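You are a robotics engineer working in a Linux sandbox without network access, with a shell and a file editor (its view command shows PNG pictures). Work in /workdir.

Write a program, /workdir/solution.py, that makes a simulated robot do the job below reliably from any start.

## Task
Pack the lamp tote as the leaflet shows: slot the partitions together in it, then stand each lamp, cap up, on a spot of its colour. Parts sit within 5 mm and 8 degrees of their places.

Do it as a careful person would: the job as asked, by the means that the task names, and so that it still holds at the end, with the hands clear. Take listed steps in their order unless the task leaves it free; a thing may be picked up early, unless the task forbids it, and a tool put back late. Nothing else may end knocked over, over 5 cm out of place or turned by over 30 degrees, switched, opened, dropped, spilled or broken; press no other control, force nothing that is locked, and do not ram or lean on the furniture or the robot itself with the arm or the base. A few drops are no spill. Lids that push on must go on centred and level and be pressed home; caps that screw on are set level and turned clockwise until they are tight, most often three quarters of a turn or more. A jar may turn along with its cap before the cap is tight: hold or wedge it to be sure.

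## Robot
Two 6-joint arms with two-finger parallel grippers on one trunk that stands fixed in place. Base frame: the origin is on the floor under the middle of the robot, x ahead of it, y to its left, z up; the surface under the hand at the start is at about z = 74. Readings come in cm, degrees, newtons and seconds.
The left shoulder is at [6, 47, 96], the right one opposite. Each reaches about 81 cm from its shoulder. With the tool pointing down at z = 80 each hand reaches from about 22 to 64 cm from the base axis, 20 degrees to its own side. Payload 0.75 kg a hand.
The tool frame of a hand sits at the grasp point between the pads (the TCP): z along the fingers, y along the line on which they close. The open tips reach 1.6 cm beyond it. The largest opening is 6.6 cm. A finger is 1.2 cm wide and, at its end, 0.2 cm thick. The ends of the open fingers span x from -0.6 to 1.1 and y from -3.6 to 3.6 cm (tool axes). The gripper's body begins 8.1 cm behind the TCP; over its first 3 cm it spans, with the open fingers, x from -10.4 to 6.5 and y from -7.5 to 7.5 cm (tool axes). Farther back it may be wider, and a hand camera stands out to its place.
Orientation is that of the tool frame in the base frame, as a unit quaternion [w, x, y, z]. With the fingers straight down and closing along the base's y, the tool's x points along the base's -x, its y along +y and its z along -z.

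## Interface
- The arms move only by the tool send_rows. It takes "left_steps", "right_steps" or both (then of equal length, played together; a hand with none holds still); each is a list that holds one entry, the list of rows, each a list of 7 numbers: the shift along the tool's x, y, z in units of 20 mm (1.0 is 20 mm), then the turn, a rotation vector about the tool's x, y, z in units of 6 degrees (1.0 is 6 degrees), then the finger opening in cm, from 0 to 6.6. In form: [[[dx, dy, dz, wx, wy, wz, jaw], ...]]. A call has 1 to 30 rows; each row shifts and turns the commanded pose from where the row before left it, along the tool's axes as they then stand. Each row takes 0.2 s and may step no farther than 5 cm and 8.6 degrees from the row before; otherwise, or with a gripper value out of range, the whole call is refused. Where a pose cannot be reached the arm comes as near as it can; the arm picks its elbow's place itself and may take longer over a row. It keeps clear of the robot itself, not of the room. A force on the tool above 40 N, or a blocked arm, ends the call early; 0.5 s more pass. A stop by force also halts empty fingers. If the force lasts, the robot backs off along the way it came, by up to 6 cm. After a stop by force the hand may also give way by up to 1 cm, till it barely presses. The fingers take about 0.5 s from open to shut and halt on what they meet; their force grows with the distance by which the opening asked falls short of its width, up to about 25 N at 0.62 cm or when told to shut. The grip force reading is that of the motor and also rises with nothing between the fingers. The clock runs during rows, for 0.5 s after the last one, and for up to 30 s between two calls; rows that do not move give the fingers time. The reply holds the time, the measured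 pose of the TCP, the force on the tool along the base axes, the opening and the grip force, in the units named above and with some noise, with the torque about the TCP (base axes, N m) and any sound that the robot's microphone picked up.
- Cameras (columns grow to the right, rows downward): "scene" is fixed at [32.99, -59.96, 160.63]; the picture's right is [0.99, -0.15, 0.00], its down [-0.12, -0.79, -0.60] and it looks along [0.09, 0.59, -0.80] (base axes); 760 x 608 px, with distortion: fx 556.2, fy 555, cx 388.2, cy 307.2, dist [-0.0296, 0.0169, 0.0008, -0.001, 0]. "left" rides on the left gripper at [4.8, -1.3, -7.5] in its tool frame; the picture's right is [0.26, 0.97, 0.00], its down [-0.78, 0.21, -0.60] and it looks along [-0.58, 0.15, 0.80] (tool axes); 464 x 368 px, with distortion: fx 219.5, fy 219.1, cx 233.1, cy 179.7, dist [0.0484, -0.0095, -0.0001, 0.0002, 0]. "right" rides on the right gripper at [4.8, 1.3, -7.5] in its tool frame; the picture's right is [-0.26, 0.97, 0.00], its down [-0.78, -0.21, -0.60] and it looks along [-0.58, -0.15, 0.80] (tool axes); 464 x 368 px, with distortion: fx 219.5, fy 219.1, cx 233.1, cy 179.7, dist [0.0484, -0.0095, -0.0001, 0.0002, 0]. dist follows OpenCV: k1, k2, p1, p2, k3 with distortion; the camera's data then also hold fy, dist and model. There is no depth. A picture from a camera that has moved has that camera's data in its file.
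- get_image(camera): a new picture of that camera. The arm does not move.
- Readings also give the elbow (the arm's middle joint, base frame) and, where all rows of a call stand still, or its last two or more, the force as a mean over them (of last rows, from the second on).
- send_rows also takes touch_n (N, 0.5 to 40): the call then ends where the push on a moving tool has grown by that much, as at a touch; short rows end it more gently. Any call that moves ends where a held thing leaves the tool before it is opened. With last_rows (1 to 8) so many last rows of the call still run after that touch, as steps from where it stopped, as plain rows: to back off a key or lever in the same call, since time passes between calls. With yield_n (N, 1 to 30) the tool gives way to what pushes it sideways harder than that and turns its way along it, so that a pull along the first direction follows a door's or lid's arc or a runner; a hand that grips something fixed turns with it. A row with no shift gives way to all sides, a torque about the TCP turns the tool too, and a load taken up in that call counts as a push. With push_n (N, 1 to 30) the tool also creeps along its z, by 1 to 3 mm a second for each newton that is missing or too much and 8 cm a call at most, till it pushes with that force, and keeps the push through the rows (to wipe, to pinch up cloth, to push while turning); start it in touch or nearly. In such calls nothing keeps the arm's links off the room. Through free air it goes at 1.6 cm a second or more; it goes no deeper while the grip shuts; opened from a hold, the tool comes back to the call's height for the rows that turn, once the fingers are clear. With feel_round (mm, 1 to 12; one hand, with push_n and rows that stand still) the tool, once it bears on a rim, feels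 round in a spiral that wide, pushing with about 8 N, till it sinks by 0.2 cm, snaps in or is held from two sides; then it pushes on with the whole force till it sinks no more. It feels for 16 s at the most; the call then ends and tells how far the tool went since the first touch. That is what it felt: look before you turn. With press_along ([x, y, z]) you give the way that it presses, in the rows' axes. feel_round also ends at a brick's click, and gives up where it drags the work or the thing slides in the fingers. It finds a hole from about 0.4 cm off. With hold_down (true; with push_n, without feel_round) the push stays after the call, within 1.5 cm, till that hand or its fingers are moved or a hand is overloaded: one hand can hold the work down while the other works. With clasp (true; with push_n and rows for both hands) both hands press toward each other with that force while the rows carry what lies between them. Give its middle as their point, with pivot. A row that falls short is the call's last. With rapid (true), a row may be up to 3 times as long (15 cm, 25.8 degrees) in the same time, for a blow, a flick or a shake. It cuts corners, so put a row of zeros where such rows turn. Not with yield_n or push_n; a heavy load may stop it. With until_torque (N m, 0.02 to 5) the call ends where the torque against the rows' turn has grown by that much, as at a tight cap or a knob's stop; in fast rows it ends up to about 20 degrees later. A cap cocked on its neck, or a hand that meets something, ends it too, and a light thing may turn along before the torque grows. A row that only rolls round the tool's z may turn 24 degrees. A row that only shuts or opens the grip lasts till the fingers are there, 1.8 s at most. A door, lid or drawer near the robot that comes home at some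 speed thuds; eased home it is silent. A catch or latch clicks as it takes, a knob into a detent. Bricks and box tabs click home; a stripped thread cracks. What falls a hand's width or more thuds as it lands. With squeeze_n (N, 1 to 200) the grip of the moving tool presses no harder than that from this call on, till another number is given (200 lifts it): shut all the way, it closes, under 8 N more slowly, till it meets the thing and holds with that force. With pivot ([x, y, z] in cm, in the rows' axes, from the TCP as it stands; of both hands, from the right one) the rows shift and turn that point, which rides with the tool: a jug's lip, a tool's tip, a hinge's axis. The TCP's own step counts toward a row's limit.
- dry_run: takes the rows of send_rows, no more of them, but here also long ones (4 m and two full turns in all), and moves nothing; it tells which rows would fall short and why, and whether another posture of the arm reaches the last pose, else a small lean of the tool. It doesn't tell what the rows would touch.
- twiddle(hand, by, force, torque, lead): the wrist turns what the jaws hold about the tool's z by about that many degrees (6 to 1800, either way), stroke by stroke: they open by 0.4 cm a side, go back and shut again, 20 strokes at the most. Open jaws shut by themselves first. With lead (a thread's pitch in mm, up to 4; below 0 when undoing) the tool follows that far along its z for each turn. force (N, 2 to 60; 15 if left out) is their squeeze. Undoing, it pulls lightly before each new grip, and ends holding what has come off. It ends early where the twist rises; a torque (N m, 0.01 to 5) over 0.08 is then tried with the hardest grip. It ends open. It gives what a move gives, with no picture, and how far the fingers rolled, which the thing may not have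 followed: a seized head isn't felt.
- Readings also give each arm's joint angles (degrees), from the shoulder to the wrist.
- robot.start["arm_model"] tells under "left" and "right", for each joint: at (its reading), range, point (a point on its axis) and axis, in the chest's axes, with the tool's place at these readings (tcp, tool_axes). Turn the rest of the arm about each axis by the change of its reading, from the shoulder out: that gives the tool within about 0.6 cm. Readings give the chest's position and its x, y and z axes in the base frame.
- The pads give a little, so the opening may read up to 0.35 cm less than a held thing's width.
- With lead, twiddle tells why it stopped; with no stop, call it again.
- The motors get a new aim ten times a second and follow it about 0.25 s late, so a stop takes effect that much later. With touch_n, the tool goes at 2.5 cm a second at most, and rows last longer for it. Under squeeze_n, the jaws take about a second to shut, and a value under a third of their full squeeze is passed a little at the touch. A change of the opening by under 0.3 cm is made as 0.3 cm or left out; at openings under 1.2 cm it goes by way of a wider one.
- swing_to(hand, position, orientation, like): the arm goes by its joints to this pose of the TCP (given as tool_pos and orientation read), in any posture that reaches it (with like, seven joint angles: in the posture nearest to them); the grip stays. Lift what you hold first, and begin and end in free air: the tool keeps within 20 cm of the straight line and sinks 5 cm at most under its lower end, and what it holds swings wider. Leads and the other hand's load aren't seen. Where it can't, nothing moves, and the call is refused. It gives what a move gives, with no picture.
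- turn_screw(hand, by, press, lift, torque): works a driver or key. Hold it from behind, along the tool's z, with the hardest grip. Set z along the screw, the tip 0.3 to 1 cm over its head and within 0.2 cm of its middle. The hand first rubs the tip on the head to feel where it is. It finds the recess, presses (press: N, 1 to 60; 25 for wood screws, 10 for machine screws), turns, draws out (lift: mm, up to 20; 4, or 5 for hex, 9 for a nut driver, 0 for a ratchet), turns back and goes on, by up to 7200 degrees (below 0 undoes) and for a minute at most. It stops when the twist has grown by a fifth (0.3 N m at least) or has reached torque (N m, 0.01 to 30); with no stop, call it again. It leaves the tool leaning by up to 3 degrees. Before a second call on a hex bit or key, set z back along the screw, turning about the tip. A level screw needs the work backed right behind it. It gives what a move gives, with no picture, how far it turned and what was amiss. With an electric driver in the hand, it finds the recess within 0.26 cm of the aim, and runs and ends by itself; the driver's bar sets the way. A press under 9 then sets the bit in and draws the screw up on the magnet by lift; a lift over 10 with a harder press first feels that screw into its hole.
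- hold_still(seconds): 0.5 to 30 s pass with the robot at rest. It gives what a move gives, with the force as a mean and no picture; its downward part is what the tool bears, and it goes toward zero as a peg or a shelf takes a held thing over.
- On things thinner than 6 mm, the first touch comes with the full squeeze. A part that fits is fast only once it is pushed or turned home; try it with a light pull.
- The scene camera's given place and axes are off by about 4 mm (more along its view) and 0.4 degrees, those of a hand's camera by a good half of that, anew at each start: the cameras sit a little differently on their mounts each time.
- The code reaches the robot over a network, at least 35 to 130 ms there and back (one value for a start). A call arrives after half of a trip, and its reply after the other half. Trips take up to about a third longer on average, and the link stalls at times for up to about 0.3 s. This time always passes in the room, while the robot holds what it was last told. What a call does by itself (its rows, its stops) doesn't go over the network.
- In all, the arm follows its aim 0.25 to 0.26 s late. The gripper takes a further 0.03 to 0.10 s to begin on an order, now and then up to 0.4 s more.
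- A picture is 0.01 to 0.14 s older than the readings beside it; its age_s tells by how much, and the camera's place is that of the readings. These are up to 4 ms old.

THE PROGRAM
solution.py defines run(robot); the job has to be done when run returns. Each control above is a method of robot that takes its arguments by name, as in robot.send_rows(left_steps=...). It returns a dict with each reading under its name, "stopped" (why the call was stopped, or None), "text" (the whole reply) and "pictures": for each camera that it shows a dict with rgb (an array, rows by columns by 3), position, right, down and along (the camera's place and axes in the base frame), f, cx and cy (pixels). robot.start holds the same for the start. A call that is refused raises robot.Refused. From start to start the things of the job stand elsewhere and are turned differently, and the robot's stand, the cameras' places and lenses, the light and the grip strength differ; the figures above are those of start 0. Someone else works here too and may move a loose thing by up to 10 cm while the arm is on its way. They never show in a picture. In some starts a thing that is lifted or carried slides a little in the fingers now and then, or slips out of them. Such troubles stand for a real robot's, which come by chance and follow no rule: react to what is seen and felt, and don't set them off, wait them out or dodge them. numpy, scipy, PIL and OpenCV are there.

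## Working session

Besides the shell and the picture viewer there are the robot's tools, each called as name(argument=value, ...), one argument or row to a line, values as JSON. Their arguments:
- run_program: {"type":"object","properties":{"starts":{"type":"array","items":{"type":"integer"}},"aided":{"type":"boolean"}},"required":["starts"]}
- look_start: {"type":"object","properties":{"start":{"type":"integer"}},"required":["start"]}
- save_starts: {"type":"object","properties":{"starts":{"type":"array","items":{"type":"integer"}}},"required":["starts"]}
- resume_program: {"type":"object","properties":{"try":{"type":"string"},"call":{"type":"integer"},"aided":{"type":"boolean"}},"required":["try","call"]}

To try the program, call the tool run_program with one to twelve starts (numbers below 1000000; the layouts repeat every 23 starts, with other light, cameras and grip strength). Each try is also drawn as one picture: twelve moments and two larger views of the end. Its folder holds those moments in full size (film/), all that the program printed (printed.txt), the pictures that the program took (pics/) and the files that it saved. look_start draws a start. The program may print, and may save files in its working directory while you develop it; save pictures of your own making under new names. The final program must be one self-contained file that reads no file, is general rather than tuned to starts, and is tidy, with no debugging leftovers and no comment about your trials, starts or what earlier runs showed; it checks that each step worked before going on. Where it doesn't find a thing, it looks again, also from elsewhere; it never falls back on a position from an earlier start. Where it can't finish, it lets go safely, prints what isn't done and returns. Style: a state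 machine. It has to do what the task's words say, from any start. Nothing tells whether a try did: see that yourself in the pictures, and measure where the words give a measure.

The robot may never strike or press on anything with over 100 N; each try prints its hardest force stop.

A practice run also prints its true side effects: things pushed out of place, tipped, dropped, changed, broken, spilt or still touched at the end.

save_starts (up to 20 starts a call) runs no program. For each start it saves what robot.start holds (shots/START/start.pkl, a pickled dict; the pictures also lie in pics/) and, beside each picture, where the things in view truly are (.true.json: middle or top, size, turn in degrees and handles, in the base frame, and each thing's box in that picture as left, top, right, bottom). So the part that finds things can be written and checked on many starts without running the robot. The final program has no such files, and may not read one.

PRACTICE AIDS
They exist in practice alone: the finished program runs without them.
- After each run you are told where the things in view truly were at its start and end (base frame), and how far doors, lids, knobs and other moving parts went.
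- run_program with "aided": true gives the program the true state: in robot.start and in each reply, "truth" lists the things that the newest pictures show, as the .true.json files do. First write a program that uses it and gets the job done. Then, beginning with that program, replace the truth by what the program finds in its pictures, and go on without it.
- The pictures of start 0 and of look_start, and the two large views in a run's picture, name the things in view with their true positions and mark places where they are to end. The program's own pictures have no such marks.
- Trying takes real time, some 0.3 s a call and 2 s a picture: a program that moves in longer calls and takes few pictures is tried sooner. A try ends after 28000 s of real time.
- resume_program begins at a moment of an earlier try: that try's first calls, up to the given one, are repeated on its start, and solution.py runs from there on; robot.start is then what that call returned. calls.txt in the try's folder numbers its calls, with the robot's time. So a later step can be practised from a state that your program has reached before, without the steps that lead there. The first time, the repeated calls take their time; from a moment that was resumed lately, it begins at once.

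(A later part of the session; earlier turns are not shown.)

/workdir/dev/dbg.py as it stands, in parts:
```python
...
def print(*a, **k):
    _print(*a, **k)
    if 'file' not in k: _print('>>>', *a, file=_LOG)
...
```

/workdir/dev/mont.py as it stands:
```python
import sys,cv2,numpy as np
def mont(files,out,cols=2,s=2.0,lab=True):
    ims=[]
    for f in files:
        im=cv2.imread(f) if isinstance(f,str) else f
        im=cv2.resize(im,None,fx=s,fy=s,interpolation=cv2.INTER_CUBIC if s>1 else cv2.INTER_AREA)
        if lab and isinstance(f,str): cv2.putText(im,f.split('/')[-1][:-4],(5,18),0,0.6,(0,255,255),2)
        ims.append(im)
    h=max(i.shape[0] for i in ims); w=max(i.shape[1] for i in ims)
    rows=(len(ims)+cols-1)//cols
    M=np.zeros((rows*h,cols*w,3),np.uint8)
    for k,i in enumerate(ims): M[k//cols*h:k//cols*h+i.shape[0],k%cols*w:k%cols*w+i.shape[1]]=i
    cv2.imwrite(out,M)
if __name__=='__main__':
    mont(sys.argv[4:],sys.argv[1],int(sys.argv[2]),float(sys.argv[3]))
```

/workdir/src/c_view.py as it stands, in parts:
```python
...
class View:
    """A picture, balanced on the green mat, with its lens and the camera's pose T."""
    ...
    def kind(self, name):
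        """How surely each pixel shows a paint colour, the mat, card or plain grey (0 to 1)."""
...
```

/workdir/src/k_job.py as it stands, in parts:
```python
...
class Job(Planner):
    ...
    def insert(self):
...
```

```bash
cd /workdir && cat dev/lib.py | head -80; ls runs/023_start1000/pics | wc -l; cat runs/023_start1000/pics/036_left.json; sed -n 1,400p src/d_shapes.py
```

```text
import pickle,glob,sys,json,time
sys.path.insert(0,'/workdir/dev')
from mont import mont
for _f in sorted(glob.glob('/workdir/src/*.py')): exec(compile(open(_f).read(),_f,'exec'))
np.set_printoptions(precision=3,suppress=True,linewidth=200)
def _uv(view,shape,T,boxes):
    eye=view.T[:3,3]; P=apply(T,shape.outline(apply(inv(T),eye)).table()[:,:3])
    return view.project(P[view.sees(P)&~hidden(eye,P,list(boxes)+(shape.boxes(T) if shape.hides_itself else []))])
def draw(view,items,s=2,boxes=(),blocked=True,gamma=0.75,im=None):
    if im is not None: blocked=False
    else: im=cv2.resize((255*np.clip(view.rgb[:,:,::-1]/255,0,1)**gamma).astype(np.uint8),None,fx=s,fy=s,interpolation=cv2.INTER_CUBIC)
    if blocked:
        cs,_=cv2.findContours(cv2.resize(view.blocked,None,fx=s,fy=s,interpolation=cv2.INTER_NEAREST),cv2.RETR_LIST,cv2.CHAIN_APPROX_NONE)
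        cv2.drawContours(im,cs,-1,(255,200,0),1)
    for shape,T in items:
        p=Probe(view,shape,T,boxes,3)
        if not p.n: continue
        o,c=p.matches(1.1)
        for uv,a,b in zip(_uv(view,shape,T,boxes),o,c):
            cv2.circle(im,tuple(np.rint(((uv+.5)*s-.5)*16).astype(int).tolist()),int(8*s),(255,0,255) if (b>.2 and abs(a)<1) else (0,255,255),-1,cv2.LINE_AA,4)
    return im
def loadV(d):
    out=[]
    for x in d:
        v=View.__new__(View); v.__dict__=dict(x); v.rgb=v.rgb.astype(np.float32); out.append(v)
    return out
def tp(t): return flat_pose(t['centre'][0],t['centre'][1],t['yaw']*DEG)
def rect(v,o,ex,ey,xr,yr,s=40,step=1):
    X,Y=np.meshgrid(np.arange(xr[0],xr[1],1/s),np.arange(yr[1],yr[0],-1/s))
    uv=v.project(np.array(o)+X[...,None]*ex+Y[...,None]*ey).astype(np.float32)
    im=cv2.remap((255*np.clip(v.rgb[:,:,::-1]/255,0,1)**.75).astype(np.uint8),uv,None,cv2.INTER_CUBIC)
    for x in np.arange(np.ceil(xr[0]),xr[1],step):
        for y in np.arange(np.ceil(yr[0]),yr[1],step):
            cv2.circle(im,(int(round((x-xr[0])*s)),int(round((yr[1]-y)*s))),2 if x==0 or y==0 else 1,(255,0,255) if x%5==0 or y%5==0 else (0,255,255),-1)
    return im
ALL = [TOTE, LEAFLET, LONG, SHORT] + HOLDERS + LAMPS
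class Replay:
    class Refused(Exception): pass
    def __init__(s,run):
        d=glob.glob('/workdir/runs/%03d_*'%run if isinstance(run,int) else '/workdir/runs/'+run)[0]; s.dir=d
        s.start=pickle.load(open(d+'/start.pkl','rb')); s.rec=[]; f=open(d+'/views.pkl','rb')
        while True:
            try: s.rec.append(pickle.load(f))
            except Exception: break
    def view(s,n):
        r=s.rec[n]; v=View.__new__(View); v.__dict__=dict(r['view']); v._kinds=None
        v.rgb=cv2.GaussianBlur(cv2.imdecode(r['png'],1).astype(np.float32),(0,0),.7)*v.gain.astype(np.float32); v.blocked=cv2.imdecode(r['blocked'],0); v.truth=r['truth']; return v
    def job(s,n):
        st=s.rec[n]['state']; J=Job(s); J.rig.x,J.rig.P,J.mat=st['x'].copy(),st['P'].copy(),st['mat'].copy()
        J.things=[J.tote if k==0 else Thing(ALL[k],T,None,cov) for k,T,b,cov in st['things']]
        for t,(k,T,b,cov) in zip(J.things,st['things']): t.base=None if b is None else J.things[b]
        for a,d in zip(J.arms,st['arms']):
            a.q,a.width,a.jaw,a.hold=d['q'],d['width'],d['jaw'],d['hold']; a.load=None if d['load'] is None else J.things[d['load']]
        return J
    def show(s,n,sc=2,after=False):
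        J=s.job(min(n+after,len(s.rec)-1)); v=s.view(n); im=draw(v,[],sc)
        for t in J.things:
            im=draw(v,[(t.shape,J.where(t))],sc,J.screens([t]),im=im)
        cv2.putText(im,'v%d %s'%(n,v.side),(5,20),0,.7,(255,255,255),2); return im
162
{"position": [35.9, -2.93, 100.55], "right": [-0.3865, 0.6808, -0.6222], "down": [0.665, 0.6731, 0.3235], "along": [0.639, -0.2887, -0.713], "f": 219.5, "cx": 233.1, "cy": 179.7, "fy": 219.1, "dist": [0.0484, -0.0095, -0.0001, 0.0002, 0], "model": "radial", "age_s": 0.117}# ---------------------------------------------------------------- shapes

PITCH = 5.7
# A hand takes things at this distance from its tool point, toward the fingertips.
PAD = 0.8


def grip_at(point, tilt, flipped):
    """The tool's pose with the pads at a point and the fingers leaning toward x."""
    R = tool_axes(0, tilt * DEG, flipped)
    return pose(R, np.array(point) - PAD * R[:, 2])


class Shape:
    """What all bodies offer: boxes that cover them, marks of colour, and an outline as seen from an eye."""

    round, hides_itself = False, True

    def jaw(self, _):
        """How wide the fingers open for it in some pose."""
        return self.JAW


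class Tote(Shape):
    """Origin under its middle, x along its length toward the white spots."""

    name = 'tote'
    HALF = np.array([14.55, 6.0])
    HEIGHT, WALL, FLOOR, SPOT = 5.4, 0.38, 0.4, 1.39

    def spot(self, colour, row):
        return np.array([(colour - 2) * PITCH, row * PITCH / 2, self.FLOOR + 0.06])

    def marks(self):
        rim = np.array([out * (far - 0.2) + along * half * t + UP * self.HEIGHT
                        for out, along, far, half in self.sides() for t in (-0.8, 0, 0.8)])
        spots = [(name, np.array([self.spot(k, row) + [d, 0, 0] for row, d in grid((-1, 1), (-0.6, 0.6))]))
                 for k, name in enumerate(COLOURS)]
        return [('plain', rim)] + spots

    def sides(self):
        for axis, sign in itertools.product((0, 1), (-1, 1)):
            yield np.eye(3)[axis] * sign, np.eye(3)[1 - axis], self.HALF[axis], self.HALF[1 - axis]

    def boxes(self, T):
        walls = []
        for out, along, far, half in self.sides():
            a, b = out * (far - self.WALL) - along * half, out * far + along * half + UP * self.HEIGHT
            walls.append(box(T, np.minimum(a, b), np.maximum(a, b)))
        return walls + [box(T, (x - 0.3, -0.55, 0), (x + 0.3, 0.55, self.HEIGHT)) for x in (-13.9, 13.9)]

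    def outline(self, eye):
        edges = Outline()
        top = UP * self.HEIGHT
        for out, along, far, half in self.sides():
            a, b = out * far - along * (half - 0.5), out * far + along * (half - 0.5)
            facing = (eye @ out - far) / np.linalg.norm(eye - out * far - along * (eye @ along))
            if facing > 0.12:
                edges.line(a + top, b + top, -out, BRIGHT, 0.6)
                edges.line(a, b, UP, NOT_MAT, 1.0)
            elif facing < 0.02:
                edges.line(a + top, b + top, -out, NOT_MAT)
            if facing < -0.1:
                edges.line(a + top - out * self.WALL, b + top - out * self.WALL, out, BRIGHT, 0.6)
        for corner in grid((-1, 1), (-1, 1)):
            beyond = eye[:2] * corner - self.HALF
            if beyond.max() > 0.5 and beyond.min() < 0:
                foot = np.r_[corner * self.HALF, 0]
                edges.line(foot + 0.8 * UP, foot + top - 0.4 * UP, np.r_[-corner, 0], NOT_MAT, 0.6)
        ring = np.array([heading(a) for a in np.arange(20) * np.pi / 10])
        for colour, row in itertools.product(range(5), (-1, 1)):
            edges.points(self.spot(colour, row) + self.SPOT * ring, np.cross(UP, ring), -ring,
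                         BRIGHT if COLOURS[colour] == 'white' else PAINT[colour], 0.3)
        return edges


class Plate(Shape):
    """A partition.  Origin in the middle of its lower edge, x along it."""

    hides_itself = False
    HALF_THICK, HEIGHT = 0.15, 5.0
    JAW, SQUEEZE, HELD, DRIFT = 2.2, 200, (0.1, 0.6), 0.0
    TURNS = [np.eye(4), pose(turn_z(np.pi))]
    # To draw its holder nearer, the fingers may lean it and so gain reach; leaning, it cannot be lifted out.
    LEANS = [turn @ pose(None, 3.5 * UP) @ pose(turn_x(a * DEG)) @ pose(None, -3.5 * UP)
             for turn in TURNS for a in range(-16, 17, 4)]

    def __init__(self, name, length, slots, slots_up):
        self.name, self.half, self.slots = name, length / 2, slots if slots_up else []
        rim = [(-self.half, 0), (self.half, 0), (self.half, 4.2), (self.half - 0.35, 5)]
        for s in sorted(slots, reverse=True):
            rim += [(s + 0.58, 5), (s + 0.22, 4.2), (s + 0.22, 2.5), (s - 0.22, 2.5), (s - 0.22, 4.2), (s - 0.58, 5)]
        rim += [(0.35 - self.half, 5), (-self.half, 4.2)]
        self.rim = np.array([[x, 0, z] for x, z in rim] if slots_up else [[x, 0, 5 - z] for x, z in rim[::-1]], float)

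    def boxes(self, T):
        return [box(T, (-self.half, -self.HALF_THICK, 0), (self.half, self.HALF_THICK, self.HEIGHT))]

    def balls(self):
        along = np.linspace(0.4 - self.half, self.half - 0.4, int(self.half * 1.5))
        return grid(along, [0], [0.4, 2.5, 4.6], [0.4])

    def grips(self):
        """Ways to take it by its faces, from the upper edge, with what each costs, cheapest first."""
        along = [x for x in np.arange(-12.6, 12.7, 0.6 if self.half < 10 else 1.2)
                 if abs(x) < self.half - 0.6 and all(abs(x - s) > 1.1 for s in self.slots)]
        return sorted(((grip_at((x, 0, self.HEIGHT - depth), tilt, flipped),
                        (tilt / 35) ** 2 + (x / 12) ** 2 + 1.5 - depth + 0.3 * flipped)
                       for x, depth, tilt, flipped in itertools.product(along, (1.5, 1.0), range(0, 61, 10), (0, 1))),
                      key=lambda grip: grip[1])

    def entry(self, grip):
        """Poses, from its place, through which it goes in, and after which of them to look.

        The long one has little play lengthwise: its far end goes in first and feels for the wall.
        """
        if not self.slots:
            return [(pose(None, h * UP), check)
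                    for h, check in ((5.5, False), (4.0, True), (2.0, False), (-0.05, True))]
        far = -np.sign(grip[0, 3] + 1e-6)
        return [(pose(turn_y(far * dip / (2 * self.half)), [far * shift, 0, h]), check) for shift, h, dip, check in
                ((-0.15, 5.5, 0, False), (-0.15, 4.95, 1.0, True), (0.22, 4.95, 1.0, False), (0.2, 4.1, 0, True),
                 (0.05, 2.2, 0, False), (0, -0.05, 0, True))]

    def marks(self):
        return [('card', grid(np.linspace(0.7 - self.half, self.half - 0.7, 7), [0], [1.7, 4.0]))]

    def outline(self, eye):
        edges = Outline()
        across = np.array([0.0, 1, 0])
        for a, b in zip(self.rim, np.roll(self.rim, -1, 0)):
            out = unit(np.cross(across, b - a))
            in_slot = abs(a[0]) < self.half - 1 and min(a[2], b[2]) > 0.5 and max(a[2], b[2]) < 4.5
            if in_slot and abs(eye[0] - a[0]) > 0.5 * abs(eye[1]):
                continue
            for side in (-1, 1):
                if (eye[1] * side > self.HALF_THICK) != (out @ (eye - a) > 0):
                    face = across * side * self.HALF_THICK
                    edges.line(a + face, b + face, -out - across * side, BROWN, 0.8 if in_slot else 0.4, 0.35)
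        return edges


class Holder(Shape):
    """The wooden foot in which partitions stand at first, with those that are still in it."""

    BASE, TOP = 0.8, 2.2

    def __init__(self, name, half, seats, plate):
        self.name, self.half, self.plate = name, np.array(half), plate
        self.seats = [pose(None, [0, y, self.BASE]) for y in seats]

    def boxes(self, T):
        rails = [box(T @ seat, (1 - self.half[0], y - 0.3, 0), (self.half[0] - 1, y + 0.3, self.TOP - self.BASE))
                 for seat in self.seats for y in (-0.52, 0.52)]
        return rails + [box(T, np.r_[-self.half, 0], np.r_[self.half, self.BASE])]

    def balls(self):
        return grid(*(np.linspace(0.4 - half, half - 0.4, int(half * 1.5)) for half in self.half), [0.5], [0.5])

    def marks(self):
        inner, outer = self.half - 0.7, self.half + 1.2
        corners = grid((-1, 1), (-1, 1))
        return [('card', np.c_[grid((-1, 0, 1), (-1, 0, 1)) * inner, np.full(9, self.BASE)]),
                ('mat', np.c_[corners * outer, np.zeros(4)])]

    def outline(self, eye):
        edges = Outline()
        for axis, sign in itertools.product((0, 1), (-1, 1)):
            out, along = np.eye(3)[axis] * sign, np.eye(3)[1 - axis] * (self.half[1 - axis] - 0.3)
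            facing = eye @ out > self.half[axis]
            middle = out * self.half[axis] + UP * (0 if facing else self.BASE)
            edges.line(middle - along, middle + along, UP if facing else -out, BROWN, 0.9 if facing else 0.4)
        return edges


class Group(Shape):
    """Several bodies, each with its pose in a common frame, seen as one."""

    def __init__(self, members):
        self.members = members

    def boxes(self, T):
        return [b for shape, local in self.members for b in shape.boxes(T @ local)]

    def marks(self):
        return [(kind, apply(local, M)) for shape, local in self.members for kind, M in shape.marks()]

    def outline(self, eye):
        edges = Outline()
        for shape, local in self.members:
            S = shape.outline(apply(inv(local), eye)).table()
            edges.rows.append(np.hstack([apply(local, S[:, :3]), S[:, 3:6] @ local[:3, :3].T,
                                         S[:, 6:9] @ local[:3, :3].T, S[:, 9:]]))
        return edges


class Lamp(Shape):
    """Origin in the middle of its face, z toward the cap."""

    round, hides_itself = True, False
    GLASS = np.array([[0, 2.0], [0.15, 2.21], [0.5, 2.44], [1.0, 2.49], [1.6, 2.44], [2.5, 2.19], [3.7, 1.8],
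                      [5.0, 1.34]])
    CAP, NECK, SHOULDER, HEIGHT, SEAL = 1.32, 5.04, 7.25, 7.7, 1.11
    JAW, SQUEEZE, HELD = 4.2, 24, (1.9, 3.0)
    # As it is lowered and let go it strays away from the shoulder by about this much.
    DRIFT = 0.1
    TURNS = [pose(turn_z(a * DEG)) for a in range(0, 360, 15)]
    # On its side it rests on the glass and on the cap, with its axis this many degrees from upright.
    LYING = 101

    def __init__(self, colour):
        self.colour, self.name = colour, COLOURS[colour] + ' lamp'
        self.z = np.r_[np.linspace(0, 1.6, 160, endpoint=False), np.linspace(1.6, 5.0, 160)]
        profile = PchipInterpolator(*self.GLASS.T)
        self.r, self.slope = profile(self.z), profile(self.z, 1)

    def boxes(self, T):
        return [box(T, (-r, -r, a), (r, r, b)) for a, b, r in
                ((0, 2.3, 2.5), (2.3, 3.6, 2.2), (3.6, self.NECK, 1.8), (self.NECK, self.HEIGHT, self.CAP))]

    def balls(self):
        ring = [np.r_[1.45 * heading(a)[:2], 1.05, 1.05] for a in np.arange(10) * np.pi / 5]
        return np.array(ring + [[0, 0, 3.2, 2.0], [0, 0, 6.3, 1.4]])

    def grips(self):
        """Ways to take it by the cap, with what each costs, cheapest first; the steep ones suit a fallen lamp."""
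        ways = [(tilt, 0) for tilt in range(0, 61, 10)] + [(tilt, 0.4) for tilt in range(60, 136, 15)]
        return sorted(((grip_at((0, 0, 6.25), tilt, flipped) @ pose(None, -back * UP),
                        (min(tilt, 60) / 35) ** 2 + (tilt > 40) + max(tilt - 60, 0) / 15 + back + 0.5 * flipped)
                       for (tilt, back), flipped in itertools.product(ways, (0, 1))), key=lambda grip: grip[1])

    def jaw(self, T):
        return self.JAW if T[2, 2] > 0.5 else self.JAW - 0.7

    def lowest(self, T):
        return T[2, 3] + (self.z * T[2, 2] - self.r * np.hypot(T[0, 2], T[1, 2])).min()

    def fallen(self, tilt):
        """Its pose when it leans toward x by so many degrees, with the glass on the ground at the origin."""
        R = turn_y(tilt * DEG)
        return pose(R, [-1.6 * R[0, 2], 0, -self.lowest(pose(R))])

    def entry(self, _):
        return [(pose(None, h * UP), check) for h, check in ((5.5, False), (3.2, False), (-0.05, True))]

    def marks(self):
        return [(COLOURS[self.colour], np.array([[1.7, 0, 1], [-1.7, 0, 1], [0, 1.7, 1], [0, -1.7, 1], [0, 0, 2.5]])),
                ('plain', np.array([[0, 0, 6.0], [0, 0, 7.2]])), ('mat', grid((-2.8, 2.8), (-2.8, 2.8), [0]))]

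    def side_marks(self):
        return [(COLOURS[self.colour], np.array([[0, 1.6, 1], [0, -1.6, 1], [0, 0, 0.7], [0, 0, 2.4], [0, 0, 3.8]])),
                ('plain', np.array([[0, 0, 5.8], [0, 0, 6.4], [0, 0, 7.0]])), ('mat', grid([0], (-2.6, 2.6), [6.2]))]

    def outline(self, eye):
        edges = Outline()
        far = max(np.hypot(eye[0], eye[1]), 1e-3)
        toward = np.array([eye[0], eye[1], 0]) / far if far > 1e-3 else heading(0)
        aside = np.cross(UP, toward)

        def around(cosine, side):
            return np.outer(cosine, toward) + np.outer(side * np.sqrt(1 - cosine ** 2), aside)

        paint = PAINT[self.colour]
        grazing = (self.r + self.slope * (eye[2] - self.z)) / far
        rising = 1 if eye[2] < 0 else -1
        fine = np.interp(np.linspace(-1, 1, 60), grazing[::rising], self.z[::rising])
        z = np.unique(np.r_[fine, self.z[abs(grazing) < 1]])
        cosine = np.clip(np.interp(z, self.z, grazing), -1, 1)
        for side in (-1, 1):
            radial = around(cosine, side)
            P = radial * np.interp(z, self.z, self.r)[:, None] + np.outer(z, UP)
            way = np.r_[0, np.cumsum(np.linalg.norm(np.diff(P, axis=0), axis=1))]
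            k = np.unique(np.searchsorted(way, np.arange(0.15, way[-1], 0.3)))
            normal = unit(radial[k] - np.outer(np.interp(z[k], self.z, self.slope), UP))
            behind = np.linalg.norm(np.cross(unit(eye - P[k]), UP * 6.2 - P[k]), axis=1) < self.CAP + 0.25
            free = ~behind | (z[k] > 4) & (eye[2] - 6 < far)
            if free.any():
                edges.points(P[k][free], unit(np.cross(normal, eye - P[k]))[free], -normal[free], paint, 0.4)
            if far > max(3.0, 0.5 * abs(eye[2] - 6)):
                flank = around(np.array([self.CAP / far]), side)[0]
                foot = self.CAP * flank
                edges.line(foot + 5.6 * UP, foot + self.SHOULDER * UP, -flank, NOT_MAT, 0.7, 0.3)
        ring = np.array([heading(a) for a in np.arange(20) * np.pi / 10])
        if eye[2] > self.SHOULDER + 0.25 * far:
            seen = ring[ring @ toward * far > -1.2 * (eye[2] - self.SHOULDER)]
            edges.points(self.SEAL * seen + self.SHOULDER * UP, np.cross(UP, seen), seen, BRIGHT, 0.6)
        rim = ring[(ring @ toward * far > grazing[0] * far) == (eye[2] > 0)]
        if len(rim):
            edges.points(self.r[0] * rim, np.cross(UP, rim), UP - 0.5 * rim, paint, 0.6)
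        front = ring[ring @ toward * far > max(0.5 * far, 3)]
        if len(front) and COLOURS[self.colour] != 'white':
            edges.points(self.CAP * front + self.NECK * UP, np.cross(UP, front), front - UP, paint, 0.6)
        return edges


class Leaflet(Shape):
    """The leaning board.  Origin in the middle of its lower edge, x away from the robot."""

    name = 'leaflet'
    HALF, LENGTH = 21.05, 30.3
    BOARD = pose(turn_y(30 * DEG), [0, 0, 0.3])

    def boxes(self, T):
        return [box(T @ self.BOARD, (0, -self.HALF, 0), (0.5, self.HALF, self.LENGTH)),
                box(T, (0, -self.HALF, 0), (20, self.HALF, 0.3))]

    def marks(self):
        along = np.linspace(-19, 19, 9)
        border = np.vstack([grid([0], along, [0.8]), grid([0], (-20, 20), (4, 8, 14, 20)),
                            grid([0], along[1::2], [24])])
        return [('white', apply(self.BOARD, border)),
                ('mat', np.vstack([grid([-1.8], along, [0]), grid((1, 4), (-23, 23), [0])]))]

    def outline(self, eye):
        edges = Outline()
        a, b = apply(self.BOARD, grid([0], (-self.HALF, self.HALF), [0]))
        edges.line(a, b, self.BOARD[:3, 2], BRIGHT, 1.0, 1.0)
        for foot in (a, b):
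            if (eye[1] - foot[1]) * foot[1] < 0:
                edges.line(foot, foot + 7 * self.BOARD[:3, 2], -foot * [0, 1, 0], BRIGHT, 1.0)
        return edges


TOTE, LEAFLET = Tote(), Leaflet()
LONG = Plate('long partition', 28.0, [PITCH * (k - 1.5) for k in range(4)], True)
SHORT = Plate('short partition', 11.0, [0.0], False)
HOLDERS = [Holder('narrow holder', (9, 2.5), [0], LONG), Holder('wide holder', (5, 8), [-6, -2, 2, 6], SHORT)]
LAMPS = [Lamp(k) for k in range(len(COLOURS))]
```

```bash
cd /workdir && cat dev/mont.py && cat > dev/masks.py <<'EOF'
import sys; sys.path.insert(0,'/workdir/dev')
from lib import *
def load(p,gain=None):
    d=json.load(open(p[:-4]+'.json')); d['rgb']=cv2.imread(p)[:,:,::-1]; return View(d,gain)
if __name__=='__main__':
    d=glob.glob('/workdir/runs/'+sys.argv[1]+'*')[0]; kind=sys.argv[2]; ims=[]
    for n in sys.argv[3:]:
        p=glob.glob(d+'/pics/'+n+'*.png')[0]; v=load(p); print(p,v.gain)
        raw=cv2.imread(p); m=(255*v.kind(kind)).astype(np.uint8)
        ims+= [cv2.resize(raw,(464,368)), cv2.resize(np.clip(v.rgb[:,:,::-1],0,255).astype(np.uint8),(464,368)), cv2.resize(cv2.cvtColor(m,cv2.COLOR_GRAY2BGR),(464,368))]
    cv2.imwrite('/workdir/tmp/a.png',np.vstack([np.hstack(ims[i:i+3]) for i in range(0,len(ims),3)]))
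EOF
ls runs/023_start1000/pics/*.png | xargs -n1 basename | tr '\n' ' '; python dev/masks.py 023_start1000 yellow 036 054 061 069
```

```text
import sys,cv2,numpy as np
def mont(files,out,cols=2,s=2.0,lab=True):
    ims=[]
    for f in files:
        im=cv2.imread(f) if isinstance(f,str) else f
        im=cv2.resize(im,None,fx=s,fy=s,interpolation=cv2.INTER_CUBIC if s>1 else cv2.INTER_AREA)
        if lab and isinstance(f,str): cv2.putText(im,f.split('/')[-1][:-4],(5,18),0,0.6,(0,255,255),2)
        ims.append(im)
    h=max(i.shape[0] for i in ims); w=max(i.shape[1] for i in ims)
    rows=(len(ims)+cols-1)//cols
    M=np.zeros((rows*h,cols*w,3),np.uint8)
    for k,i in enumerate(ims): M[k//cols*h:k//cols*h+i.shape[0],k%cols*w:k%cols*w+i.shape[1]]=i
    cv2.imwrite(out,M)
if __name__=='__main__':
    mont(sys.argv[4:],sys.argv[1],int(sys.argv[2]),float(sys.argv[3]))
000_left.png 000_right.png 000_scene.png 001_scene.png 009_right.png 013_right.png 017_right.png 021_right.png 024_right.png 028_right.png 031_right.png 036_left.png 039_left.png 041_left.png 044_left.png 046_left.png 049_left.png 051_left.png 054_left.png 056_right.png 059_right.png 061_left.png 064_left.png 066_right.png 069_left.png 071_left.png 074_right.png 076_left.png 079_right.png 081_left.png 084_right.png 086_right.png 089_left.png 091_right.png 092_scene.png 094_left.png 098_left.png 100_left.png 103_right.png 105_left.png 107_right.png 110_right.png 112_left.png 114_right.png 117_right.png 119_left.png 121_left.png 125_right.png 127_left.png 129_left.png 132_right.png 134_left.png 136_right.png 139_left.png 141_right.png 143_right.png 146_left.png 152_right.png 153_scene.png 155_left.png 158_left.png 161_left.png 163_right.png 165_left.png 167_right.png 170_right.png 172_left.png 174_right.png 176_right.png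 179_left.png 181_left.png 184_right.png 186_left.png 189_left.png 191_right.png 193_left.png 195_right.png 197_left.png 200_right.png 202_right.png 204_left.png /workdir/runs/023_start1000/pics/036_left.png [1.039 1.027 1.042]
/workdir/runs/023_start1000/pics/054_left.png [0.748 0.75  0.751]
/workdir/runs/023_start1000/pics/061_left.png [0.764 0.754 0.757]
/workdir/runs/023_start1000/pics/069_left.png [0.92  0.913 0.936]
```

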